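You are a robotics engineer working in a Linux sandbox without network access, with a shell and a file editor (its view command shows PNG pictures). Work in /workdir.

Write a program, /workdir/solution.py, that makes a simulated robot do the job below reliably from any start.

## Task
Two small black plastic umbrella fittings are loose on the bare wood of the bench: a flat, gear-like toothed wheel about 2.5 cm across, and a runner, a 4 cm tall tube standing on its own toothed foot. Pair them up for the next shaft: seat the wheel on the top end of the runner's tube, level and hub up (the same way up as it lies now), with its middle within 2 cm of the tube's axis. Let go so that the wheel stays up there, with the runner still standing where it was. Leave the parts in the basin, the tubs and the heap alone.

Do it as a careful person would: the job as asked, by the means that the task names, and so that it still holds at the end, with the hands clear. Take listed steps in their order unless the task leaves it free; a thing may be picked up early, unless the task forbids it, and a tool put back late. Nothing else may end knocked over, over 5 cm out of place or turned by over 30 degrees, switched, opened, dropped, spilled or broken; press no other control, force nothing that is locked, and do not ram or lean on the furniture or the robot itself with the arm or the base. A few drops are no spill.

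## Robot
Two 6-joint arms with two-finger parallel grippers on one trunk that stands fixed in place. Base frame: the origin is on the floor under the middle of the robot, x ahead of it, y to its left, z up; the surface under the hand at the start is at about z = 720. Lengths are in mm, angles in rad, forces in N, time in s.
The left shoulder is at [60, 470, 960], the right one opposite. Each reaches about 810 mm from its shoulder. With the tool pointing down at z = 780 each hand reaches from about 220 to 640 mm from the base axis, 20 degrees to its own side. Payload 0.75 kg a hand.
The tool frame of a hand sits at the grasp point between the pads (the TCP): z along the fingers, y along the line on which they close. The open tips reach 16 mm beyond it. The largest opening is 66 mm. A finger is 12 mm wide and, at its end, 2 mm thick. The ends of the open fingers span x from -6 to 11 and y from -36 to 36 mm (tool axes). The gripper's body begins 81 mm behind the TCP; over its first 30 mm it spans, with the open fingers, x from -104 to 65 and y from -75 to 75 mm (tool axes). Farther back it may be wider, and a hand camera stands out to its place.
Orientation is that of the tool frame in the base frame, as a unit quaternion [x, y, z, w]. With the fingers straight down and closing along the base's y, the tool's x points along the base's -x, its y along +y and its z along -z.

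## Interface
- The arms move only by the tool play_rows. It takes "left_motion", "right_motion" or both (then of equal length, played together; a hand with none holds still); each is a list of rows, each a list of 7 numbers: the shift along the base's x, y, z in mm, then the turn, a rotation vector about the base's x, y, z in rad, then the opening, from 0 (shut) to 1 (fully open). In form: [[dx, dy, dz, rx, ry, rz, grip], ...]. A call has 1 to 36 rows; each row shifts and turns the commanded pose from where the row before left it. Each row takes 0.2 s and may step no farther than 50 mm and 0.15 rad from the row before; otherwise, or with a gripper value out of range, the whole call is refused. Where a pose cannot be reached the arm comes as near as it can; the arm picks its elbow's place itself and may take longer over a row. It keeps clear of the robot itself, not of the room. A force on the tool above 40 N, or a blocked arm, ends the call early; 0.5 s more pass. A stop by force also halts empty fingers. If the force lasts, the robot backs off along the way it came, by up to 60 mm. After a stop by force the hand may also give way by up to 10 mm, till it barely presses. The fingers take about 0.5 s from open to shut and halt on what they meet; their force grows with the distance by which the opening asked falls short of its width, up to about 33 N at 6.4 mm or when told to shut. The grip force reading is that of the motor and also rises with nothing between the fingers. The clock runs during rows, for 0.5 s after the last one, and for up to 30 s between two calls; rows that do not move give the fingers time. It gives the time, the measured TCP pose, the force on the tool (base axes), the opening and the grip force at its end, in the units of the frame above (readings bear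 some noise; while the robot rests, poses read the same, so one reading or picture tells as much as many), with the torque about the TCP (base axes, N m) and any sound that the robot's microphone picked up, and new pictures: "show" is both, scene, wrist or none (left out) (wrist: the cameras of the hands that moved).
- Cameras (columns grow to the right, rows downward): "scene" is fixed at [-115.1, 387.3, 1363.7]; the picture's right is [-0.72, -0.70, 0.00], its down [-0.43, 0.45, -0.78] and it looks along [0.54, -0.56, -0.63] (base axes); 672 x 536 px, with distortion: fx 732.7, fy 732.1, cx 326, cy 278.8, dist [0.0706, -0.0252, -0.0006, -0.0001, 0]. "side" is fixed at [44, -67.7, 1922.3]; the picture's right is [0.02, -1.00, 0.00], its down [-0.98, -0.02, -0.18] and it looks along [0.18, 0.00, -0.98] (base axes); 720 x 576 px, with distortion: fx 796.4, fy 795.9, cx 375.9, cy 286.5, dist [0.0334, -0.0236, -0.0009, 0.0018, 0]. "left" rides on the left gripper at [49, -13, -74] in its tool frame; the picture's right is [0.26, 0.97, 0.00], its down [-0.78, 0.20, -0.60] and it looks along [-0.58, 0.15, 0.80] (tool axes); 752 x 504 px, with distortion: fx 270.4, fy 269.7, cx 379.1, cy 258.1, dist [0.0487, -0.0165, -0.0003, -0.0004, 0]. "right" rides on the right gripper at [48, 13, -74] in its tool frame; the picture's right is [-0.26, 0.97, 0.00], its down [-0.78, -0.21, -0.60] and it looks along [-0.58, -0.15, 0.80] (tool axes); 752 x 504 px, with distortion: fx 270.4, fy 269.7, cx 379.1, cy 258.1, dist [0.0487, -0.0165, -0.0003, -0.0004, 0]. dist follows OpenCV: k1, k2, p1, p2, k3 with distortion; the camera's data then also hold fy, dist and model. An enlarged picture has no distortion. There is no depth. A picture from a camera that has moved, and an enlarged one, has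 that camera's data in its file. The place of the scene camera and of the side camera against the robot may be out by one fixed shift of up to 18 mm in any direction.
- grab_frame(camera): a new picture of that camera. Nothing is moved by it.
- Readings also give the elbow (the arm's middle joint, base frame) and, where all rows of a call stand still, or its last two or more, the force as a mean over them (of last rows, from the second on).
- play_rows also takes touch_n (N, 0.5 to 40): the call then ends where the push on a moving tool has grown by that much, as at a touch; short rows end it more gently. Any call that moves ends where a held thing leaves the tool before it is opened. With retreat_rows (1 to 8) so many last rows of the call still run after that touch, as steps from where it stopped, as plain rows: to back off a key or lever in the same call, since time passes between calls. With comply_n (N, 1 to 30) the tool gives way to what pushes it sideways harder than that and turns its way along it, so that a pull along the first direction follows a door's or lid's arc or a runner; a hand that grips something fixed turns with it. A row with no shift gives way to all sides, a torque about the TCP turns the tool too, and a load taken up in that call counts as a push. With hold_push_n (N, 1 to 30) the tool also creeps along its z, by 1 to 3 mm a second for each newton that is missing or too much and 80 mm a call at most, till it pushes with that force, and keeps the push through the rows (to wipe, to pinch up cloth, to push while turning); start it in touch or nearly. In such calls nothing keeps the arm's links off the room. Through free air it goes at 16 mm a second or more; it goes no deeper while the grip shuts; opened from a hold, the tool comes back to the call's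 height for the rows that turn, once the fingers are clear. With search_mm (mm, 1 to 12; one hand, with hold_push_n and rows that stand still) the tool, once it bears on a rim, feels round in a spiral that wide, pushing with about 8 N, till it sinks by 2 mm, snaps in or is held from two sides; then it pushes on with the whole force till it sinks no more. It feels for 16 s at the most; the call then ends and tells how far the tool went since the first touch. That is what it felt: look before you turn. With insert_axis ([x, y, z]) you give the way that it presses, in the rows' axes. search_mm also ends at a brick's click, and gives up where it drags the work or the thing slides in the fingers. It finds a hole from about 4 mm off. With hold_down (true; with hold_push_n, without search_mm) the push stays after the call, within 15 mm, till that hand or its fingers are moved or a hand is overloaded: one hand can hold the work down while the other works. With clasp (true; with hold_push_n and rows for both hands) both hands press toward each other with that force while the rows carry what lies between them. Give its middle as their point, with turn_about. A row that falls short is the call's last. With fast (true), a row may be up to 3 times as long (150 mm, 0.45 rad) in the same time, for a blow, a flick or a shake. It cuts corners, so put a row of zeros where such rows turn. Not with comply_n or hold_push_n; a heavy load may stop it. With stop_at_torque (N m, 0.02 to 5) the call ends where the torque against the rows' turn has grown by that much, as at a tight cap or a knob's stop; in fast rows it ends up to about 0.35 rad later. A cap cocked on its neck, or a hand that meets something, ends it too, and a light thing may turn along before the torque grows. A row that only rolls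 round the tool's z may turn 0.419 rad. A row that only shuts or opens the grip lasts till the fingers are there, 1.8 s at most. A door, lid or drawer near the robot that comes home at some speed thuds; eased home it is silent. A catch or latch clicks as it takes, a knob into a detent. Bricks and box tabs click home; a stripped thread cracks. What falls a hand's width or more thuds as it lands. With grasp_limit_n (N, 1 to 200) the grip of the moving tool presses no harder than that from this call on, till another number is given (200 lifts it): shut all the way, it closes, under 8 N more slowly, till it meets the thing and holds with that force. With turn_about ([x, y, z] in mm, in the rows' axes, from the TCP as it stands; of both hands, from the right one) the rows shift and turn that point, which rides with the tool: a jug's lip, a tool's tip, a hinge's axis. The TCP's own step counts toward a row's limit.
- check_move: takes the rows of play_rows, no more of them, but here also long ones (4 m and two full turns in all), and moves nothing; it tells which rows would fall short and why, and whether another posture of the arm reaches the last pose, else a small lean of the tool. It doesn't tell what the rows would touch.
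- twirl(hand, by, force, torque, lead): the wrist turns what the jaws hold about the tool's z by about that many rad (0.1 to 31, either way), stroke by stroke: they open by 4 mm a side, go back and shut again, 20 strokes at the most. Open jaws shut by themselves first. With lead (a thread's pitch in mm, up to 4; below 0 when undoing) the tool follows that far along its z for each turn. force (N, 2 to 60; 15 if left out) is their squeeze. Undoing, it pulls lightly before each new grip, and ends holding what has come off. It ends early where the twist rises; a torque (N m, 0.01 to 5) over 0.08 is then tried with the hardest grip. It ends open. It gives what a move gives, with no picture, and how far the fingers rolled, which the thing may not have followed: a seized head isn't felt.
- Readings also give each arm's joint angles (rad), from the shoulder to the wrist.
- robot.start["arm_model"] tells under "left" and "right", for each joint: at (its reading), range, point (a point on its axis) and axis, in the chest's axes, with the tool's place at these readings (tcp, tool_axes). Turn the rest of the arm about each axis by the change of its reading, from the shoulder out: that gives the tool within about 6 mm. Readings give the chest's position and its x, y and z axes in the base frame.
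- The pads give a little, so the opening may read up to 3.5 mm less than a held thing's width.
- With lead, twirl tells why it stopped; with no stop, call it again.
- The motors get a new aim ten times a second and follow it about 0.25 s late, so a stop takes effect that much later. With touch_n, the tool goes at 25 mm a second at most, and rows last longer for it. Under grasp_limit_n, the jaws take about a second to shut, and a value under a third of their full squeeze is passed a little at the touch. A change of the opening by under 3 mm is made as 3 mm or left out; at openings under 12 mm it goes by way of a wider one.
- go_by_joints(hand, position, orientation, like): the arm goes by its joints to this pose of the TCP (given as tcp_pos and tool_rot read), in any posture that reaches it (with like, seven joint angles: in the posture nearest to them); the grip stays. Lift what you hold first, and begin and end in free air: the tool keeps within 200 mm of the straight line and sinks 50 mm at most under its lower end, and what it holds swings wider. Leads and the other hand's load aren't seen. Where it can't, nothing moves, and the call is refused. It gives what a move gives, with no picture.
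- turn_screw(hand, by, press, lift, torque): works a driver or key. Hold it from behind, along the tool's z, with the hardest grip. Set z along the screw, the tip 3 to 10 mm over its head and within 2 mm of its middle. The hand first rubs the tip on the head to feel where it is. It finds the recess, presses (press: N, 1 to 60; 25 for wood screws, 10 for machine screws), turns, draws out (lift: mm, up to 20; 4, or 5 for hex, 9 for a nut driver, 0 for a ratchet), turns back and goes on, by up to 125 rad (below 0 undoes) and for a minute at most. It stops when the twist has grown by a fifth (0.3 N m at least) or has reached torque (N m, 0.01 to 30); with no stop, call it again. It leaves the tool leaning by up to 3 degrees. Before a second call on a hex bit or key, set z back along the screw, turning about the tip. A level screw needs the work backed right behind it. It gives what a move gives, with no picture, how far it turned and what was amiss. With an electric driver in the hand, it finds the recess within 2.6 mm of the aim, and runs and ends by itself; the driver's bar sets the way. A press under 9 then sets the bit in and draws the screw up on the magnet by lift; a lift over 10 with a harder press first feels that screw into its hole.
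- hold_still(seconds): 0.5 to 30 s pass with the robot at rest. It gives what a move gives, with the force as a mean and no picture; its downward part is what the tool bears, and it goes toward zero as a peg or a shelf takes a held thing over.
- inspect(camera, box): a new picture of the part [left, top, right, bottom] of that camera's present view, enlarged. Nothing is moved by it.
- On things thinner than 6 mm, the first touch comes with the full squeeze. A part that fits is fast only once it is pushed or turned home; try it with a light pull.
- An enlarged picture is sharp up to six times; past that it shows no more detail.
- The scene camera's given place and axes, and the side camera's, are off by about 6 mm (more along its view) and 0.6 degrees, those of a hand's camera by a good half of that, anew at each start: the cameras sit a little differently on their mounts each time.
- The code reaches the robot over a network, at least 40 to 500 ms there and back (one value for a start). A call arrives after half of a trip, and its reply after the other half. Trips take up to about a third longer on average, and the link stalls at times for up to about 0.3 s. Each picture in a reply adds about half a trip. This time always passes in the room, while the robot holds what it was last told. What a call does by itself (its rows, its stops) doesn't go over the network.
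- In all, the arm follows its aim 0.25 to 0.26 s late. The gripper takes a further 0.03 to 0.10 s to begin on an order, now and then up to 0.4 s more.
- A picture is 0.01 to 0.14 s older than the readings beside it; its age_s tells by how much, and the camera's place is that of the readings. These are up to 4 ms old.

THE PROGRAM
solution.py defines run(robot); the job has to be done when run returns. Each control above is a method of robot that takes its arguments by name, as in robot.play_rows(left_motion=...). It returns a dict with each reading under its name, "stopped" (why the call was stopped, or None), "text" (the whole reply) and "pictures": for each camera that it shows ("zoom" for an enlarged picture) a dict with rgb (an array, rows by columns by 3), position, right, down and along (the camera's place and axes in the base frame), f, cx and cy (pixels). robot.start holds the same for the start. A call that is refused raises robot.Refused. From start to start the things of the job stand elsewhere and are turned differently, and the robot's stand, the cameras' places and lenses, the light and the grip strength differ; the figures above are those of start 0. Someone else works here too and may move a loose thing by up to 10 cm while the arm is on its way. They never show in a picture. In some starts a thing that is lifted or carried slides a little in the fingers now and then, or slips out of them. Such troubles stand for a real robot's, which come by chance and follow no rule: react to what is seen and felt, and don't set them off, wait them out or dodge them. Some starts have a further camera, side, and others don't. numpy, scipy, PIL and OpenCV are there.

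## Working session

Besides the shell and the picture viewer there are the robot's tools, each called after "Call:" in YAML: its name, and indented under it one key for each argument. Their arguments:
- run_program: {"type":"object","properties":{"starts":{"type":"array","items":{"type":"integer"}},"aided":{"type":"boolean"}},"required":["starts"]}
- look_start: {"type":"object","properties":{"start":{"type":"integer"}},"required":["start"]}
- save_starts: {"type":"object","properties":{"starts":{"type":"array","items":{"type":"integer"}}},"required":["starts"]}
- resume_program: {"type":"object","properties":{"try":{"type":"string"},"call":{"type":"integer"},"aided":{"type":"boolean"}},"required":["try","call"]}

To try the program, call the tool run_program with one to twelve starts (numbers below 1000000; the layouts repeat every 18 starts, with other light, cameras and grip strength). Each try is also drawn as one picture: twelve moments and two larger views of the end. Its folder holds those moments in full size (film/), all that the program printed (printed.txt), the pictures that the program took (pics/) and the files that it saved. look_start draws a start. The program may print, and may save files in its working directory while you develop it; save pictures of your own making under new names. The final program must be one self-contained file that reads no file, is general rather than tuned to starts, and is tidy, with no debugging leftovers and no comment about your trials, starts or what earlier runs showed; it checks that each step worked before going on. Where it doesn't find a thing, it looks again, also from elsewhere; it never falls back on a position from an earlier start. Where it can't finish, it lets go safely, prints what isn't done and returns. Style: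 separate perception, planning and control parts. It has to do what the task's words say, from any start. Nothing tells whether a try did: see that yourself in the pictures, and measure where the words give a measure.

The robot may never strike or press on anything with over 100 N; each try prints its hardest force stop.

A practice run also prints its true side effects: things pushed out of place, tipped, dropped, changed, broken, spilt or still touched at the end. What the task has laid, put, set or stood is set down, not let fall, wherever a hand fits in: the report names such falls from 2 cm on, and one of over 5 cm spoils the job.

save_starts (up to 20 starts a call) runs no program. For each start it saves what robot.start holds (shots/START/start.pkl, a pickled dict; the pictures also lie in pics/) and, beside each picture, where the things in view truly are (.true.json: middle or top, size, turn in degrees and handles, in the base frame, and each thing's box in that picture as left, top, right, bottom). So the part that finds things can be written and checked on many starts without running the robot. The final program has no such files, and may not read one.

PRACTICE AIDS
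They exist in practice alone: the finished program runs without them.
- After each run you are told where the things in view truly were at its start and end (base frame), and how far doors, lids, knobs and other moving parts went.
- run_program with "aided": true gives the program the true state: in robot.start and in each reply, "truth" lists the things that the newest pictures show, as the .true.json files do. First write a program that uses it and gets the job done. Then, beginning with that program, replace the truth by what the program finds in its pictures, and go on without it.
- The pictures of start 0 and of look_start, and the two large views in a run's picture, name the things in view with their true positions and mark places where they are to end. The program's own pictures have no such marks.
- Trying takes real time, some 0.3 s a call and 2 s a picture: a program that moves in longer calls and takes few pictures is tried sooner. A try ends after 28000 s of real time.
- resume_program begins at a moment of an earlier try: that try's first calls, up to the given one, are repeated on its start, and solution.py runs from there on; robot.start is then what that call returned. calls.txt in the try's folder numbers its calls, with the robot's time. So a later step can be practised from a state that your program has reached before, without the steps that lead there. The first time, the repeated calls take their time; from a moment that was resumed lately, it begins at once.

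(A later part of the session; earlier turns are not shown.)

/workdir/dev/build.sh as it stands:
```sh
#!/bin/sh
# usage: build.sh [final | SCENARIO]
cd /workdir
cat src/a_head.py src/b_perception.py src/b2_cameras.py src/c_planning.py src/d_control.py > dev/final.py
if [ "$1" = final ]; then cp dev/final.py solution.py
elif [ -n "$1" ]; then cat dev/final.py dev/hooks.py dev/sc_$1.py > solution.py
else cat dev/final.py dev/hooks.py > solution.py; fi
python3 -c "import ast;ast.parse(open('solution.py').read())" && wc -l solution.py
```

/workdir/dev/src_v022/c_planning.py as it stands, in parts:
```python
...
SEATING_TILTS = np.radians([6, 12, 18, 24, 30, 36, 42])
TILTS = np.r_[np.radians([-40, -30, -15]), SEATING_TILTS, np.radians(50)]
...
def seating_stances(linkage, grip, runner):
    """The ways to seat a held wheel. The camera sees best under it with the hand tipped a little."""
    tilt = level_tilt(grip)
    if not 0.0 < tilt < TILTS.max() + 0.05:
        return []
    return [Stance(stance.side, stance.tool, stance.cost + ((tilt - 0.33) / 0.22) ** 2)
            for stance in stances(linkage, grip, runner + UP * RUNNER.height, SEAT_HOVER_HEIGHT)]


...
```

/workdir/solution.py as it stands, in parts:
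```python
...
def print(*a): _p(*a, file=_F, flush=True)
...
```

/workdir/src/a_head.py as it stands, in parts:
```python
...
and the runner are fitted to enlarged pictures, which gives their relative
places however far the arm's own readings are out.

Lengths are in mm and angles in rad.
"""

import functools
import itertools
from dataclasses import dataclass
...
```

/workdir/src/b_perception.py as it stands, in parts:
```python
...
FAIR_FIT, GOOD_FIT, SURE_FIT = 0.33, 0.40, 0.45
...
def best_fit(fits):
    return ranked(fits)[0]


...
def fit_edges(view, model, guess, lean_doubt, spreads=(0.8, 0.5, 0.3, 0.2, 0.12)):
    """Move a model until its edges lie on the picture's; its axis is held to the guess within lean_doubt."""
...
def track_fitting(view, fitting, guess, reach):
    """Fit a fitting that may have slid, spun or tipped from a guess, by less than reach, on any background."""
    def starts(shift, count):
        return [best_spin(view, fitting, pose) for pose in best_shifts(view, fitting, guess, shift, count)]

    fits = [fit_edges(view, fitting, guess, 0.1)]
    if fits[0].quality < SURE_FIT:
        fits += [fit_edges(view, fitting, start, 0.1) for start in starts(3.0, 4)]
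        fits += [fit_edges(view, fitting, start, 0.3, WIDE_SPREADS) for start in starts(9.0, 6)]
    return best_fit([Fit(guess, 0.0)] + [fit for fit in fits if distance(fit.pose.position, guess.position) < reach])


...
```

```bash
cd /workdir; python3 - <<'EOF'
p='src/b_perception.py'; s=open(p).read()
s=s.replace('''    fits = [fit_edges(view, fitting, guess, 0.1)]
    if fits[0].quality < SURE_FIT:''','''    fits = [fit_edges(view, fitting, guess, 0.1), fit_edges(view, fitting, guess, 0.1, (0.2, 0.12))]
    if best_fit(fits).quality < SURE_FIT:''')
open(p,'w').write(s)
EOF
n=$(grep -n "didn't stay" runs/025_start3/log.txt | head -1 | cut -d: -f1); sed -n "$((n)),\$p" runs/025_start3/log.txt | sed 's/ | j .*//' | cut -c1-120 | grep -v "find_ runner\|fit_e" | head -70
```

```text
Trying again: the wheel didn't stay on the runner.
 sweep left to [380. 420. 940.] n 3 miss [-1.5 -3.9 21.7] [0.5 1.6 0.1]
 sweep right to [ 380. -420.  940.] n 3 miss [-0.4 -1.8 23.6] [-0.3  0.9 -0.1]
  [111] find_ wheel q 0.18 at [322.5 143.7 457.6] d [-168.4  128.3 -262.4] lean 0.0 px/mm 3.3 0.2s
  [112] _ff wheel q 0.00 at [490.9  15.4 720. ] d [0. 0. 0.] lean 0.0 px/mm 5.1 0.9s
  [115] find_ wheel q 0.24 at [462.6 265.1 848.1] d [ 135.6 -172.4  128.1] lean 0.1 px/mm 6.4 0.3s
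  [116] _ff wheel q 0.00 at [326.9 437.6 720. ] d [0. 0. 0.] lean 0.0 px/mm 4.7 0.6s
  [119] find_ wheel q 0.04 at [632.9 -47.4 478.1] d [ 135.1  -57.4 -241.9] lean 0.0 px/mm 3.6 0.2s
  [120] _ff wheel q 0.00 at [497.8  10.  720. ] d [0. 0. 0.] lean 0.0 px/mm 4.7 0.6s
  [123] find_ wheel q 0.21 at [ 594.8 -104.5  674.1] d [ 28.2 -18.9 -45.9] lean 0.1 px/mm 4.3 0.2s
  [124] _ff wheel q 0.00 at [566.6 -85.6 720. ] d [0. 0. 0.] lean 0.0 px/mm 4.5 2.7s
  [127] find_ wheel q 0.20 at [ 701.2 -612.3  550.9] d [ 115.4 -153.9 -169.1] lean 0.2 px/mm 3.4 0.3s
  [128] _ff wheel q 0.00 at [ 585.8 -458.4  720. ] d [0. 0. 0.] lean 0.0 px/mm 4.2 1.0s
 sweep left to [320. 230. 870.] n 11 miss [-1.3  0.5 25.1] [0.8 0.9 0.1]
  [131] find_ wheel q 0.13 at [ 637.  -166.6  554.2] d [ 146.6 -158.5 -165.8] lean 0.9 px/mm 2.5 0.2s
  [132] _ff wheel q 0.00 at [490.5  -8.  720. ] d [0. 0. 0.] lean 0.0 px/mm 4.2 0.6s
  [135] find_ wheel q 0.25 at [554.6 -89.6 734.1] d [-9.3 14.9 14.1] lean 1.0 px/mm 3.8 0.2s
  [136] _ff wheel q 0.00 at [ 563.9 -104.5  720. ] d [0. 0. 0.] lean 0.0 px/mm 3.6 2.2s
  [139] find_ wheel q 0.13 at [352.8 123.3 502.1] d [-138.1  108.  -217.9] lean 0.1 px/mm 3.6 0.2s
  [140] _ff wheel q 0.00 at [490.9  15.4 720. ] d [0. 0. 0.] lean 0.0 px/mm 5.1 0.9s
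  [143] find_ wheel q 0.25 at [466.4 259.3 851.5] d [ 139.5 -178.3  131.5] lean 0.0 px/mm 6.5 0.3s
  [144] _ff wheel q 0.00 at [326.9 437.6 720. ] d [0. 0. 0.] lean 0.0 px/mm 4.7 0.6s
  [147] find_ wheel q 0.05 at [645.9 -55.7 452.7] d [ 148.1  -65.7 -267.3] lean 0.0 px/mm 3.5 0.2s
  [148] _ff wheel q 0.00 at [497.8  10.  720. ] d [0. 0. 0.] lean 0.0 px/mm 4.7 0.7s
  [151] find_ wheel q 0.21 at [ 591.2 -101.9  680.1] d [ 24.6 -16.3 -39.9] lean 0.1 px/mm 4.3 0.2s
  [152] _ff wheel q 0.00 at [566.6 -85.6 720. ] d [0. 0. 0.] lean 0.0 px/mm 4.5 2.6s
  [155] find_ wheel q 0.09 at [308.8 253.5 857.7] d [-49.7  -4.9 137.7] lean 0.1 px/mm 6.5 0.2s
  [156] _ff wheel q 0.00 at [358.6 258.4 720. ] d [0. 0. 0.] lean 0.0 px/mm 5.4 1.4s
  [159] find_ wheel q 0.12 at [314.3 211.  843.9] d [-44.8   4.4 123.9] lean 0.0 px/mm 6.3 0.2s
  [160] _ff wheel q 0.00 at [359.1 206.6 720. ] d [0. 0. 0.] lean 0.0 px/mm 5.3 0.5s
 sweep left to [440. 150. 870.] n 8 miss [-3.1 -1.3 22.8] [ 0.8  0.4 -0.3]
  [163] find_ wheel q 0.13 at [379.5 103.2 544.5] d [-111.4   87.8 -175.5] lean 0.0 px/mm 3.8 0.2s
  [164] _ff wheel q 0.00 at [490.9  15.4 720. ] d [0. 0. 0.] lean 0.0 px/mm 5.1 0.7s
  [167] find_ wheel q 0.23 at [457.  271.9 842.6] d [ 131.7 -167.4  122.6] lean 0.1 px/mm 6.3 0.2s
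  [168] _ff wheel q 0.00 at [325.3 439.4 720. ] d [0. 0. 0.] lean 0.0 px/mm 4.7 0.5s
  [171] find_ wheel q 0.03 at [630.2 -45.8 483.4] d [ 132.4  -55.8 -236.6] lean 0.0 px/mm 3.6 0.2s
  [172] _ff wheel q 0.00 at [497.8  10.  720. ] d [0. 0. 0.] lean 0.0 px/mm 4.7 0.4s
  [175] find_ wheel q 0.22 at [557.3 -78.8 735.6] d [-9.3  6.8 15.6] lean 0.2 px/mm 4.6 0.2s
  [176] _ff wheel q 0.00 at [566.6 -85.6 720. ] d [0. 0. 0.] lean 0.0 px/mm 4.5 2.1s
  [179] find_ wheel q 0.20 at [ 701.5 -612.8  550.4] d [ 115.7 -154.4 -169.6] lean 0.1 px/mm 3.4 0.2s
  [180] _ff wheel q 0.00 at [ 585.8 -458.4  720. ] d [0. 0. 0.] lean 0.0 px/mm 4.2 0.7s
  [183] find_ wheel q 0.08 at [507.5 144.  770.8] d [-27.7   6.1  50.8] lean 0.0 px/mm 5.1 0.2s
  [184] _ff wheel q 0.00 at [535.1 137.9 720. ] d [0. 0. 0.] lean 0.0 px/mm 4.8 0.5s
 sweep left to [330.  40. 870.] n 9 miss [ 2.7  2.9 19.6] [1.1 0.6 0.1]
  [187] find_ wheel q 0.24 at [517.2 -67.3 771.4] d [-59.5  39.2  51.4] lean 2.3 px/mm 5.3 0.2s
  [188] _ff wheel q 0.00 at [ 576.7 -106.5  720. ] d [0. 0. 0.] lean 0.0 px/mm 4.2 2.1s
  [191] find_ wheel q 0.10 at [369.6 113.7 524.9] d [-120.8   99.  -195.1] lean 0.0 px/mm 3.7 0.2s
  [192] _ff wheel q 0.00 at [490.5  14.7 720. ] d [0. 0. 0.] lean 0.0 px/mm 5.1 0.8s
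  [195] find_ wheel q 0.24 at [464.7 262.2 850.2] d [ 137.7 -175.3  130.2] lean 0.1 px/mm 6.5 0.3s
  [196] _ff wheel q 0.00 at [326.9 437.6 720. ] d [0. 0. 0.] lean 0.0 px/mm 4.7 0.6s
  [199] find_ wheel q 0.07 at [378.2   8.4 753.3] d [-14.9  11.   33.3] lean 0.1 px/mm 5.2 0.2s
  [200] _ff wheel q 0.00 at [393.1  -2.7 720. ] d [0. 0. 0.] lean 0.0 px/mm 5.0 2.7s
  [203] find_ wheel q 0.18 at [ 714.6 -629.9  530.4] d [ 128.8 -171.6 -189.6] lean 0.2 px/mm 3.4 0.3s
  [204] _ff wheel q 0.00 at [ 585.8 -458.4  720. ] d [0. 0. 0.] lean 0.0 px/mm 4.2 1.1s
  [207] find_ wheel q 0.10 at [328.5   2.6 834.5] d [-42.8  38.6 114.5] lean 0.1 px/mm 5.8 0.3s
  [208] _ff wheel q 0.00 at [371.4 -36.  720. ] d [0. 0. 0.] lean 0.0 px/mm 5.0 1.0s
 sweep left to [380. 420. 940.] n 18 miss [ 3.1 -4.3 17.2] [ 0.4  1.6 -0.3]
 sweep right to [ 320. -230.  870.] n 11 miss [-1.2 -4.4 24.6] [-0.8  0.5 -0.4]
  [211] find_ wheel q 0.00 at [496.2 -18.3 720. ] d [0. 0. 0.] lean 0.0 px/mm 4.2 0.1s
  [212] _ff wheel q 0.00 at [496.2 -18.3 720. ] d [0. 0. 0.] lean 0.0 px/mm 4.2 0.6s
  [215] find_ wheel q 0.26 at [ 529.7 -124.2  761.5] d [-37.6 -14.5  41.5] lean 2.9 px/mm 4.7 0.3s
  [216] _ff wheel q 0.00 at [ 567.3 -109.8  720. ] d [0. 0. 0.] lean 0.0 px/mm 4.0 3.2s
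  [219] find_ wheel q 0.13 at [378.1 104.2 541.5] d [-112.8   88.9 -178.5] lean 0.0 px/mm 3.8 0.2s
  [220] _ff wheel q 0.00 at [490.9  15.4 720. ] d [0. 0. 0.] lean 0.0 px/mm 5.1 0.9s
  [223] find_ wheel q 0.25 at [468.5 257.3 853.9] d [ 141.5 -180.3  133.9] lean 0.1 px/mm 6.5 0.3s
  [224] _ff wheel q 0.00 at [326.9 437.6 720. ] d [0. 0. 0.] lean 0.0 px/mm 4.7 0.7s
  [227] find_ wheel q 0.04 at [639.7 -52.1 464.6] d [ 141.9  -62.1 -255.4] lean 0.0 px/mm 3.6 0.2s
  [228] _ff wheel q 0.00 at [497.8  10.  720. ] d [0. 0. 0.] lean 0.0 px/mm 4.7 0.7s
  [231] find_ wheel q 0.22 at [ 588.6 -100.7  684. ] d [ 22.  -15.2 -36. ] lean 0.0 px/mm 4.3 0.3s
  [232] _ff wheel q 0.00 at [566.6 -85.6 720. ] d [0. 0. 0.] lean 0.0 px/mm 4.5 3.2s
```

```bash
cd /workdir; python3 dev/show.py 025_start3 123 135 215
```

```text
(no output)
```

View /workdir/dev/a.png

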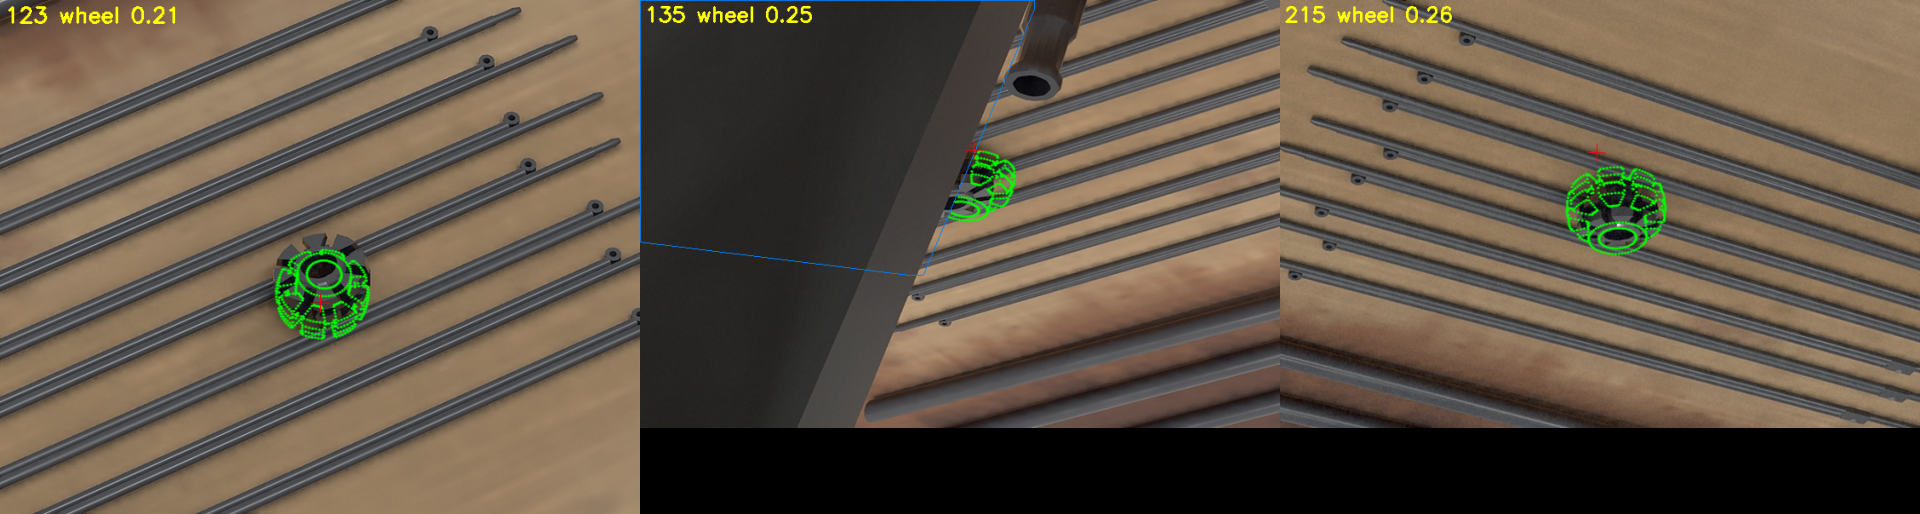

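```bash
cd /workdir; python3 - <<'EOF'
p='src/c_planning.py'; s=open(p).read()
s=s.replace("if not 0.0 < tilt < TILTS.max() + 0.05:","if not 0.0 < tilt < SEATING_TILTS.max() + 0.05:")
open(p,'w').write(s)
p='src/a_head.py'; s=open(p).read()
s=s.replace('''places however far the arm's own readings are out.

''','''places however far the arm's own readings are out.

After any setback the job goes on from what is seen: a fitting that has been
moved is searched for anew, and a wheel that has slipped out is picked up
again and, if need be, turned hub up by way of the bench.

''')
open(p,'w').write(s)
EOF
dev/build.sh final; python3 - <<'EOF'
import ast,re,collections
src=open('/workdir/solution.py').read(); t=ast.parse(src)
names=set()
for n in ast.walk(t):
    if isinstance(n,(ast.FunctionDef,ast.ClassDef)): names.add(n.name)
    if isinstance(n,ast.Name) and isinstance(n.ctx,ast.Store): names.add(n.id)
    if isinstance(n,ast.Attribute) and isinstance(n.ctx,ast.Store): names.add(n.attr)
    if isinstance(n,ast.arg): names.add(n.arg)
loads=collections.Counter()
for n in ast.walk(t):
    if isinstance(n,ast.Name) and isinstance(n.ctx,ast.Load): loads[n.id]+=1
    if isinstance(n,ast.Attribute) and isinstance(n.ctx,ast.Load): loads[n.attr]+=1
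print([n for n in names if not loads[n]])
print([ (i+1,len(l)) for i,l in enumerate(src.split('\n')) if len(l)>120])
print(re.findall(r'open\(|pickle|truth|print\(.*',src))
EOF
dev/build.sh drop
```

```text
1431 solution.py
['_', '__matmul__', 'run']
[]
['print(self, pose):', 'print(Pose((0, 0, 0), rotation)), rotation)', 'print(pose) + offsets', 'print(bench.wheel) + clutter_around(view, WHEEL, fit.pose)', 'print(wheel)[2] - tips[:, 2].min(), 0.0))', 'print(f"Trying again: {setback}.")', 'print(f"The hand couldn\'t withdraw: {setback}.")', 'print("The wheel is seated on the runner.")', 'print(f"Not done: the wheel isn\'t seated on the runner, as {reason}.")']
1541 solution.py
```

Call:
run_program:
  starts: [3,1,12]
  aided: true

```text
start 3: the program ran to its end; ended at 194 s after 135 calls; force stops 0; side effects: none; picture: runs/026_start3/film.png
truly, at the start (base frame, mm): fallen notch middle [344.0, 147.0, 726.0], turned 114.0 degrees; upright runner in the heap middle [501.0, 2.0, 742.0], turned 28.0 degrees; stretcher middle [528.0, -61.0, 721.0], turned to 0.0 degrees (shut 0.0, open 165.0); spare end of the tie wire of the set middle [306.0, 402.0, 721.0], turned -175.0 degrees; spare end of the tie wire of the set middle [289.0, 400.0, 721.0], turned to -0.0 degrees (shut -130.0, open 130.0); stretcher middle [546.0, -65.0, 721.0], turned to 0.0 degrees (shut 0.0, open 165.0); spare end of the tie wire of the set middle [273.0, 399.0, 721.0], turned to -0.0 degrees (shut -130.0, open 130.0); stretcher middle [562.0, -69.0, 721.0], turned to 0.0 degrees (shut 0.0, open 165.0); stretcher middle [580.0, -61.0, 721.0], turned to 0.0 degrees (shut 0.0, open 165.0); stretcher middle [596.0, -65.0, 721.0], turned to 0.0 degrees (shut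 0.0, open 165.0); umbrella rib middle [525.0, 83.0, 721.0], turned -90.0 degrees; stretcher middle [614.0, -69.0, 721.0], turned to 0.0 degrees (shut 0.0, open 165.0); umbrella rib middle [543.0, 79.0, 721.0], turned -90.0 degrees; stretcher middle [630.0, -61.0, 721.0], turned to 0.0 degrees (shut 0.0, open 165.0); umbrella rib middle [559.0, 75.0, 721.0], turned -90.0 degrees; umbrella rib middle [577.0, 83.0, 721.0], turned -90.0 degrees
truly, at the end (base frame, mm): fallen notch middle [502.0, 2.0, 770.0], turned -138.0 degrees; upright runner in the heap middle [501.0, 2.0, 742.0], turned 28.0 degrees; handle of the blue end nippers middle [554.0, -493.0, 725.0], turned to 15.0 degrees (shut 0.0, open 15.0); blue end nippers middle [572.0, -500.0, 725.0], turned -118.0 degrees; threaded umbrella rib middle [337.0, 672.0, 722.0], turned 95.0 degrees; threaded umbrella rib middle [332.0, 671.0, 722.0], turned 95.0 degrees; threaded umbrella rib middle [327.0, 671.0, 722.0], turned 95.0 degrees; threaded umbrella rib middle [323.0, 671.0, 722.0], turned 95.0 degrees; threaded umbrella rib middle [318.0, 670.0, 722.0], turned 95.0 degrees; threaded umbrella rib middle [313.0, 670.0, 722.0], turned 95.0 degrees; threaded umbrella rib middle [308.0, 669.0, 722.0], turned 95.0 degrees; threaded umbrella rib middle [303.0, 669.0, 722.0], turned 95.0 degrees; umbrella handle middle [687.0, 340.0, 732.0], turned -177.0 degrees; green tub middle [720.0, -440.0, 753.0], turned -90.0 degrees; yellow tub middle [720.0, -570.0, 753.0], turned -90.0 degrees; white tub middle [750.0, -310.0, 753.0], turned -90.0 degrees
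truly, parts that move: stretcher turns from 0 (shut) to 165 (open) degrees: 0 at the start, 0 to 0 on the way, 0 at the end; spare end of the tie wire of the set turns from -130 (shut) to 130 (open) degrees: -0 at the start, -0 to -0 on the way, -0 at the end; stretcher turns from 0 (shut) to 165 (open) degrees: 0 at the start, 0 to 0 on the way, 0 at the end; spare end of the tie wire of the set turns from -130 (shut) to 130 (open) degrees: -0 at the start, -0 to -0 on the way, -0 at the end; stretcher turns from 0 (shut) to 165 (open) degrees: 0 at the start, 0 to 0 on the way, 0 at the end; stretcher turns from 0 (shut) to 165 (open) degrees: 0 at the start, 0 to 0 on the way, 0 at the end; stretcher turns from 0 (shut) to 165 (open) degrees: 0 at the start, 0 to 0 on the way, 0 at the end; stretcher turns from 0 (shut) to 165 (open) degrees: 0 at the start, 0 to 0 on the way, 0 at the end
st 1.9 swivel -15 [368.3 171.9 733.1] lean 180 lt -130 [495.5  -8.4 723.8] clutter 0
lay left tilt 40 cost 30.7 swivel -75 [366.   76.8 731.6] lean 90
plan left tilt 42 cost 1.0 swivel -76 [362.2  81.2 729.8] lean 90 lt -48 [503.2  -1.9 721.3] clutter 0
lay left tilt 31 cost 2.9 swivel 73 [299.9  76.5 722.9] lean 17
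plan right tilt 24 cost 0.5 swivel 30 [298.6  72.  713. ] lean 0 lt 24 [496.8  -5.1 723.1] clutter 0
 seated? True [-0.5 -0.8  0.5] 0.1 deg q 0.54 (flip 0.35) 0.51
 seated? True [-0.3 -0.2 -0.2] 0.4 deg q 0.54 (flip 0.37) 0.47
The wheel is seated on the runner.
calls 135 time 193.7

start 1: the program ran to its end; ended at 103 s after 78 calls; force stops 0; side effects: none; picture: runs/026_start1/film.png
truly, at the start (base frame, mm): fallen notch middle [309.0, 212.0, 726.0], turned -18.0 degrees; upright runner in the heap middle [364.0, 74.0, 742.0], turned 75.0 degrees; stretcher middle [478.0, -11.0, 721.0], turned to 0.0 degrees (shut 0.0, open 165.0); stretcher middle [496.0, -15.0, 721.0], turned to 0.0 degrees (shut 0.0, open 165.0); stretcher middle [512.0, -19.0, 721.0], turned to 0.0 degrees (shut 0.0, open 165.0); stretcher middle [530.0, -11.0, 721.0], turned to 0.0 degrees (shut 0.0, open 165.0); umbrella rib middle [475.0, 133.0, 721.0], turned -90.0 degrees; umbrella rib middle [493.0, 129.0, 721.0], turned -90.0 degrees; stretcher middle [546.0, -15.0, 721.0], turned to 0.0 degrees (shut 0.0, open 165.0); umbrella rib middle [509.0, 125.0, 721.0], turned -90.0 degrees; stretcher middle [564.0, -19.0, 721.0], turned to 0.0 degrees (shut 0.0, open 165.0); umbrella rib middle [527.0, 133.0, 721.0], turned -90.0 degrees; stretcher middle [580.0, -11.0, 721.0], turned to 0.0 degrees (shut 0.0, open 165.0); umbrella rib middle [543.0, 129.0, 721.0], turned -90.0 degrees; umbrella rib middle [561.0, 125.0, 721.0], turned -90.0 degrees; stretcher middle [598.0, -15.0, 721.0], turned to 0.0 degrees (shut 0.0, open 165.0)
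truly, at the end (base frame, mm): fallen notch middle [365.0, 74.0, 770.0], turned -34.0 degrees; upright runner in the heap middle [364.0, 74.0, 742.0], turned 75.0 degrees; handle of the blue end nippers middle [504.0, -443.0, 725.0], turned to 15.0 degrees (shut 0.0, open 15.0); blue end nippers middle [522.0, -450.0, 725.0], turned -118.0 degrees; green tub middle [670.0, -390.0, 753.0], turned -90.0 degrees; yellow tub middle [670.0, -520.0, 753.0], turned -90.0 degrees; umbrella rib middle [475.0, 133.0, 721.0], turned -90.0 degrees; umbrella rib middle [493.0, 129.0, 721.0], turned -90.0 degrees; threaded umbrella rib middle [287.0, 722.0, 722.0], turned 95.0 degrees; threaded umbrella rib middle [282.0, 721.0, 722.0], turned 95.0 degrees; threaded umbrella rib middle [277.0, 721.0, 722.0], turned 95.0 degrees; threaded umbrella rib middle [273.0, 721.0, 722.0], turned 95.0 degrees; threaded umbrella rib middle [268.0, 720.0, 722.0], turned 95.0 degrees; umbrella rib middle [509.0, 125.0, 721.0], turned -90.0 degrees; umbrella rib middle [527.0, 133.0, 721.0], turned -90.0 degrees; threaded umbrella rib middle [263.0, 720.0, 722.0], turned 95.0 degrees
truly, parts that move: stretcher turns from 0 (shut) to 165 (open) degrees: 0 at the start, 0 to 0 on the way, 0 at the end; stretcher turns from 0 (shut) to 165 (open) degrees: 0 at the start, 0 to 0 on the way, 0 at the end; stretcher turns from 0 (shut) to 165 (open) degrees: 0 at the start, 0 to 0 on the way, 0 at the end; stretcher turns from 0 (shut) to 165 (open) degrees: 0 at the start, 0 to 0 on the way, 0 at the end; stretcher turns from 0 (shut) to 165 (open) degrees: 0 at the start, 0 to 0 on the way, 0 at the end; stretcher turns from 0 (shut) to 165 (open) degrees: 0 at the start, 0 to 0 on the way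, 0 at the end; stretcher turns from 0 (shut) to 165 (open) degrees: 0 at the start, 0 to 0 on the way, 0 at the end; stretcher turns from 0 (shut) to 165 (open) degrees: 0 at the start, 0 to 0 on the way, 0 at the end
plan left tilt 24 cost 1.0 swivel -75 [293.5 208.9 720. ] lean 0 lt 24 [348.2  66.  720. ] clutter 0
DROP at [339.  142.7 826.9] lean 23
plan left tilt 6 cost 0.3 swivel 30 [326.3 134.3 720. ] lean 0 lt 6 [361.2  72.2 718.6] clutter 43
 seated? True [1.  0.2 0.2] 0.5 deg q 0.57 (flip 0.41) 0.53
 seated? True [ 0.3 -0.  -0.8] 0.5 deg q 0.60 (flip 0.40) 0.48
The wheel is seated on the runner.
calls 78 time 102.6

start 12: the program ran to its end; ended at 94 s after 73 calls; force stops 0; side effects: none; picture: runs/026_start12/film.png
truly, at the start (base frame, mm): fallen notch middle [424.0, 80.0, 726.0], turned 111.0 degrees; upright runner in the heap middle [499.0, -180.0, 742.0], turned 51.0 degrees; stretcher middle [578.0, -111.0, 721.0], turned to 0.0 degrees (shut 0.0, open 165.0); stretcher middle [596.0, -115.0, 721.0], turned to 0.0 degrees (shut 0.0, open 165.0); stretcher middle [612.0, -119.0, 721.0], turned to 0.0 degrees (shut 0.0, open 165.0); stretcher middle [630.0, -111.0, 721.0], turned to 0.0 degrees (shut 0.0, open 165.0); umbrella rib middle [575.0, 33.0, 721.0], turned -90.0 degrees; stretcher middle [646.0, -115.0, 721.0], turned to 0.0 degrees (shut 0.0, open 165.0); umbrella rib middle [593.0, 29.0, 721.0], turned -90.0 degrees; stretcher middle [664.0, -119.0, 721.0], turned to 0.0 degrees (shut 0.0, open 165.0); umbrella rib middle [609.0, 25.0, 721.0], turned -90.0 degrees; umbrella rib middle [627.0, 33.0, 721.0], turned -90.0 degrees; stretcher middle [680.0, -111.0, 721.0], turned to 0.0 degrees (shut 0.0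, open 165.0); umbrella rib middle [643.0, 29.0, 721.0], turned -90.0 degrees; stretcher middle [698.0, -115.0, 721.0], turned to 0.0 degrees (shut 0.0, open 165.0); umbrella rib middle [661.0, 25.0, 721.0], turned -90.0 degrees
truly, at the end (base frame, mm): fallen notch middle [501.0, -179.0, 770.0], turned 137.0 degrees; upright runner in the heap middle [499.0, -180.0, 742.0], turned 51.0 degrees; threaded umbrella rib middle [363.0, 620.0, 722.0], turned 95.0 degrees; threaded umbrella rib middle [358.0, 619.0, 722.0], turned 95.0 degrees; threaded umbrella rib middle [368.0, 620.0, 722.0], turned 95.0 degrees; threaded umbrella rib middle [353.0, 619.0, 722.0], turned 95.0 degrees; threaded umbrella rib middle [373.0, 621.0, 722.0], turned 95.0 degrees; threaded umbrella rib middle [377.0, 621.0, 722.0], turned 95.0 degrees; threaded umbrella rib middle [382.0, 621.0, 722.0], turned 95.0 degrees; threaded umbrella rib middle [387.0, 622.0, 722.0], turned 95.0 degrees; handle of the blue end nippers middle [604.0, -543.0, 725.0], turned to 15.0 degrees (shut 0.0, open 15.0); blue end nippers middle [622.0, -550.0, 725.0], turned -118.0 degrees; stretcher middle [360.0, 764.0, 724.0], turned to -0.0 degrees (shut 0.0, open 165.0); stretcher middle [365.0, 765.0, 724.0], turned to -0.0 degrees (shut 0.0, open 165.0); stretcher middle [370.0, 765.0, 724.0], turned to -0.0 degrees (shut 0.0, open 165.0); stretcher middle [375.0, 765.0, 724.0], turned to -0.0 degrees (shut 0.0, open 165.0)
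truly, parts that move: stretcher turns from 0 (shut) to 165 (open) degrees: 0 at the start, 0 to 0 on the way, 0 at the end; stretcher turns from 0 (shut) to 165 (open) degrees: 0 at the start, 0 to 0 on the way, 0 at the end; stretcher turns from 0 (shut) to 165 (open) degrees: 0 at the start, 0 to 0 on the way, 0 at the end; stretcher turns from 0 (shut) to 165 (open) degrees: 0 at the start, 0 to 0 on the way, 0 at the end; stretcher turns from 0 (shut) to 165 (open) degrees: 0 at the start, 0 to 0 on the way, 0 at the end; stretcher turns from 0 (shut) to 165 (open) degrees: 0 at the start, 0 to 0 on the way, 0 at the end; stretcher turns from 0 (shut) to 165 (open) degrees: 0 at the start, 0 to 0 on the way, 0 at the end; stretcher turns from 0 (shut) to 165 (open) degrees: 0 at the start, 0 to 0 on the way, 0 at the end
20. ] lean 0 lt 30 [ 496.  -188.7  720. ] clutter 0
SHORT 27  as the arm can: row 7 (row 7: the arm can't take that pose from this posture; short by 14.0 mm and 0.052 rad)
joints 28 [430.7   7.  910. ] [0.89, 0.56, 0.0, 1.56, 0.23, 0.3, -0.3]
setback the right arm can't get there
DROP at [425.7   1.7 875.4] lean 10
plan right tilt 30 cost 5.5 swivel -0 [472.4  69.2 721.8] lean 0 lt 30 [ 496.  -188.7  720. ] clutter 0
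 seated? True [ 1.4 -1.1  0.2] 0.5 deg q 0.58 (flip 0.38) 0.52
 seated? True [ 1.  -1.  -1.5] 0.1 deg q 0.56 (flip 0.38) 0.47
The wheel is seated on the runner.
calls 72 time 93.6
```

```bash
cd /workdir; cp -r src dev/src_v026; dev/build.sh final; grep -c "dev hooks\|scenario" solution.py; md5sum solution.py
```

```text
1431 solution.py
0
4bf577475168ea1e1c01937270777289  solution.py
```

Call:
run_program:
  starts: [66,67,68,69,70,71,72,73,74,75,76,77]

```text
start 66: the program ran to its end; ended at 68 s after 45 calls; force stops 0; side effects: none; picture: runs/027_start66/film.png
truly, at the start (base frame, mm): fallen notch middle [424.0, 80.0, 726.0], turned 111.0 degrees; upright runner in the heap middle [499.0, -180.0, 742.0], turned 51.0 degrees; handle of the blue end nippers middle [604.0, -543.0, 725.0], turned to 15.0 degrees (shut 0.0, open 15.0); stretcher middle [578.0, -111.0, 721.0], turned to 0.0 degrees (shut 0.0, open 165.0); stretcher middle [596.0, -115.0, 721.0], turned to 0.0 degrees (shut 0.0, open 165.0); stretcher middle [612.0, -119.0, 721.0], turned to 0.0 degrees (shut 0.0, open 165.0); stretcher middle [630.0, -111.0, 721.0], turned to 0.0 degrees (shut 0.0, open 165.0); stretcher middle [646.0, -115.0, 721.0], turned to 0.0 degrees (shut 0.0, open 165.0); stretcher middle [664.0, -119.0, 721.0], turned to 0.0 degrees (shut 0.0, open 165.0); stretcher middle [680.0, -111.0, 721.0], turned to 0.0 degrees (shut 0.0, open 165.0); white tub middle [800.0, -360.0, 753.0], turned -90.0 degrees; stretcher middle [698.0, -115.0, 721.0], turned to 0.0 degrees (shut 0.0, open 165.0); green tub middle [770.0, -490.0, 753.0], turned -90.0 degrees; umbrella rib middle [575.0, 33.0, 721.0], turned -90.0 degrees; umbrella rib middle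 [593.0, 29.0, 721.0], turned -90.0 degrees; umbrella rib middle [609.0, 25.0, 721.0], turned -90.0 degrees
truly, at the end (base frame, mm): fallen notch middle [500.0, -179.0, 770.0], turned 134.0 degrees; upright runner in the heap middle [499.0, -180.0, 742.0], turned 51.0 degrees; threaded umbrella rib middle [363.0, 620.0, 722.0], turned 95.0 degrees; threaded umbrella rib middle [358.0, 619.0, 722.0], turned 95.0 degrees; threaded umbrella rib middle [368.0, 620.0, 722.0], turned 95.0 degrees; threaded umbrella rib middle [353.0, 619.0, 722.0], turned 95.0 degrees; threaded umbrella rib middle [373.0, 621.0, 722.0], turned 95.0 degrees; threaded umbrella rib middle [377.0, 621.0, 722.0], turned 95.0 degrees; threaded umbrella rib middle [382.0, 621.0, 722.0], turned 95.0 degrees; threaded umbrella rib middle [387.0, 622.0, 722.0], turned 95.0 degrees; handle of the blue end nippers middle [604.0, -543.0, 725.0], turned to 15.0 degrees (shut 0.0, open 15.0); blue end nippers middle [622.0, -550.0, 725.0], turned -118.0 degrees; stretcher middle [351.0, 763.0, 724.0], turned to -0.0 degrees (shut 0.0, open 165.0); stretcher middle [346.0, 763.0, 724.0], turned to -0.0 degrees (shut 0.0, open 165.0); stretcher middle [355.0, 764.0, 724.0], turned to -0.0 degrees (shut 0.0, open 165.0); stretcher middle [341.0, 763.0, 724.0], turned to -0.0 degrees (shut 0.0, open 165.0)
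truly, parts that move: handle of the blue end nippers turns from 0 (shut) to 15 (open) degrees: 15 at the start, 15 to 15 on the way, 15 at the end; stretcher turns from 0 (shut) to 165 (open) degrees: 0 at the start, 0 to 0 on the way, 0 at the end; stretcher turns from 0 (shut) to 165 (open) degrees: 0 at the start, 0 to 0 on the way, 0 at the end; stretcher turns from 0 (shut) to 165 (open) degrees: 0 at the start, 0 to 0 on the way, 0 at the end; stretcher turns from 0 (shut) to 165 (open) degrees: 0 at the start, 0 to 0 on the way, 0 at the end; stretcher turns from 0 (shut) to 165 (open) degrees: 0 at the start, 0 to 0 on the way, 0 at the end; stretcher turns from 0 (shut) to 165 (open) degrees: 0 at the start, 0 to 0 on the way, 0 at the end; stretcher turns from 0 (shut) to 165 (open) degrees: 0 at the start, 0 to 0 on the way, 0 at the end
The wheel is seated on the runner.

start 67: the program ran to its end; ended at 75 s after 42 calls; force stops 0; side effects: none; picture: runs/027_start67/film.png
truly, at the start (base frame, mm): fallen notch middle [504.0, 130.0, 726.0], turned -120.0 degrees; upright runner in the heap middle [376.0, -115.0, 742.0], turned -4.0 degrees; umbrella rib middle [525.0, 133.0, 721.0], turned -90.0 degrees; umbrella rib middle [543.0, 129.0, 721.0], turned -90.0 degrees; umbrella rib middle [559.0, 125.0, 721.0], turned -90.0 degrees; umbrella rib middle [577.0, 133.0, 721.0], turned -90.0 degrees; umbrella rib middle [593.0, 129.0, 721.0], turned -90.0 degrees; umbrella rib middle [611.0, 125.0, 721.0], turned -90.0 degrees; umbrella rib middle [627.0, 133.0, 721.0], turned -90.0 degrees; umbrella rib middle [645.0, 129.0, 721.0], turned -90.0 degrees; stretcher middle [528.0, -11.0, 721.0], turned to 0.0 degrees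 (shut 0.0, open 165.0); spare end of the tie wire of the set middle [306.0, 452.0, 721.0], turned -175.0 degrees; stretcher middle [546.0, -15.0, 721.0], turned to 0.0 degrees (shut 0.0, open 165.0); spare end of the tie wire of the set middle [289.0, 450.0, 721.0], turned to -0.0 degrees (shut -130.0, open 130.0); spare end of the tie wire of the set middle [273.0, 449.0, 721.0], turned to -0.0 degrees (shut -130.0, open 130.0); stretcher middle [562.0, -19.0, 721.0], turned to 0.0 degrees (shut 0.0, open 165.0)
truly, at the end (base frame, mm): fallen notch middle [376.0, -116.0, 770.0], turned 171.0 degrees; upright runner in the heap middle [376.0, -115.0, 742.0], turned -4.0 degrees; spare end of the tie wire of the set middle [306.0, 452.0, 721.0], turned -175.0 degrees; spare end of the tie wire of the set middle [289.0, 450.0, 721.0], turned to -0.0 degrees (shut -130.0, open 130.0); spare end of the tie wire of the set middle [273.0, 449.0, 721.0], turned to -0.0 degrees (shut -130.0, open 130.0); handle of the blue end nippers middle [554.0, -443.0, 725.0], turned to 15.0 degrees (shut 0.0, open 15.0); blue end nippers middle [572.0, -450.0, 725.0], turned -118.0 degrees; umbrella handle middle [687.0, 390.0, 732.0], turned -177.0 degrees; threaded umbrella rib middle [337.0, 722.0, 722.0], turned 95.0 degrees; threaded umbrella rib middle [332.0, 721.0, 722.0], turned 95.0 degrees; threaded umbrella rib middle [327.0, 721.0, 722.0], turned 95.0 degrees; threaded umbrella rib middle [323.0, 721.0, 722.0], turned 95.0 degrees; threaded umbrella rib middle [318.0, 720.0, 722.0], turned 95.0 degrees; threaded umbrella rib middle [313.0, 720.0, 722.0], turned 95.0 degrees; threaded umbrella rib middle [308.0, 719.0, 722.0], turned 95.0 degrees; threaded umbrella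 rib middle [303.0, 719.0, 722.0], turned 95.0 degrees
truly, parts that move: stretcher turns from 0 (shut) to 165 (open) degrees: 0 at the start, 0 to 0 on the way, 0 at the end; stretcher turns from 0 (shut) to 165 (open) degrees: 0 at the start, 0 to 0 on the way, 0 at the end; spare end of the tie wire of the set turns from -130 (shut) to 130 (open) degrees: -0 at the start, -0 to -0 on the way, -0 at the end; spare end of the tie wire of the set turns from -130 (shut) to 130 (open) degrees: -0 at the start, -0 to -0 on the way, -0 at the end; stretcher turns from 0 (shut) to 165 (open) degrees: 0 at the start, 0 to 0 on the way, 0 at the end; handle of the blue end nippers turns from 0 (shut) to 15 (open) degrees: 15 at the start, 15 to 15 on the way, 15 at the end; stretcher turns from 0 (shut) to 165 (open) degrees: 0 at the start, 0 to 0 on the way, 0 at the end; stretcher turns from 0 (shut) to 165 (open) degrees: 0 at the start, 0 to 0 on the way, 0 at the end
The wheel is seated on the runner.

start 68: the program ran to its end; ended at 65 s after 43 calls; force stops 0; side effects: none; picture: runs/027_start68/film.png
truly, at the start (base frame, mm): fallen notch middle [473.0, 83.0, 726.0], turned 155.0 degrees; upright runner in the heap middle [366.0, 46.0, 742.0], turned 124.0 degrees; stretcher middle [528.0, -11.0, 721.0], turned to 0.0 degrees (shut 0.0, open 165.0); stretcher middle [546.0, -15.0, 721.0], turned to 0.0 degrees (shut 0.0, open 165.0); spare end of the tie wire of the set middle [289.0, 450.0, 721.0], turned to -0.0 degrees (shut -130.0, open 130.0); stretcher middle [562.0, -19.0, 721.0], turned to 0.0 degrees (shut 0.0, open 165.0); spare end of the tie wire of the set middle [273.0, 449.0, 721.0], turned to -0.0 degrees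 (shut -130.0, open 130.0); stretcher middle [580.0, -11.0, 721.0], turned to 0.0 degrees (shut 0.0, open 165.0); umbrella rib middle [525.0, 133.0, 721.0], turned -90.0 degrees; stretcher middle [596.0, -15.0, 721.0], turned to 0.0 degrees (shut 0.0, open 165.0); umbrella rib middle [543.0, 129.0, 721.0], turned -90.0 degrees; umbrella rib middle [559.0, 125.0, 721.0], turned -90.0 degrees; stretcher middle [614.0, -19.0, 721.0], turned to 0.0 degrees (shut 0.0, open 165.0); umbrella rib middle [577.0, 133.0, 721.0], turned -90.0 degrees; umbrella rib middle [593.0, 129.0, 721.0], turned -90.0 degrees; stretcher middle [630.0, -11.0, 721.0], turned to 0.0 degrees (shut 0.0, open 165.0)
truly, at the end (base frame, mm): fallen notch middle [367.0, 46.0, 770.0], turned 158.0 degrees; upright runner in the heap middle [366.0, 46.0, 742.0], turned 124.0 degrees; handle of the blue end nippers middle [554.0, -443.0, 725.0], turned to 15.0 degrees (shut 0.0, open 15.0); blue end nippers middle [572.0, -450.0, 725.0], turned -118.0 degrees; umbrella handle middle [687.0, 390.0, 732.0], turned -177.0 degrees; threaded umbrella rib middle [337.0, 722.0, 722.0], turned 95.0 degrees; threaded umbrella rib middle [332.0, 721.0, 722.0], turned 95.0 degrees; threaded umbrella rib middle [327.0, 721.0, 722.0], turned 95.0 degrees; threaded umbrella rib middle [323.0, 721.0, 722.0], turned 95.0 degrees; threaded umbrella rib middle [318.0, 720.0, 722.0], turned 95.0 degrees; threaded umbrella rib middle [313.0, 720.0, 722.0], turned 95.0 degrees; threaded umbrella rib middle [308.0, 719.0, 722.0], turned 95.0 degrees; threaded umbrella rib middle [303.0, 719.0, 722.0], turned 95.0 degrees; umbrella rib middle [525.0, 133.0, 721.0], turned -90.0 degrees; green tub middle [720.0, -390.0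, 753.0], turned -90.0 degrees; umbrella rib middle [543.0, 129.0, 721.0], turned -90.0 degrees
truly, parts that move: stretcher turns from 0 (shut) to 165 (open) degrees: 0 at the start, 0 to 0 on the way, 0 at the end; stretcher turns from 0 (shut) to 165 (open) degrees: 0 at the start, 0 to 0 on the way, 0 at the end; spare end of the tie wire of the set turns from -130 (shut) to 130 (open) degrees: -0 at the start, -0 to -0 on the way, -0 at the end; stretcher turns from 0 (shut) to 165 (open) degrees: 0 at the start, 0 to 0 on the way, 0 at the end; spare end of the tie wire of the set turns from -130 (shut) to 130 (open) degrees: -0 at the start, -0 to -0 on the way, -0 at the end; stretcher turns from 0 (shut) to 165 (open) degrees: 0 at the start, 0 to 0 on the way, 0 at the end; stretcher turns from 0 (shut) to 165 (open) degrees: 0 at the start, 0 to 0 on the way, 0 at the end; stretcher turns from 0 (shut) to 165 (open) degrees: 0 at the start, 0 to 0 on the way, 0 at the end
The wheel is seated on the runner.

start 69: the program ran to its end; ended at 47 s after 44 calls; force stops 0; side effects: none; picture: runs/027_start69/film.png
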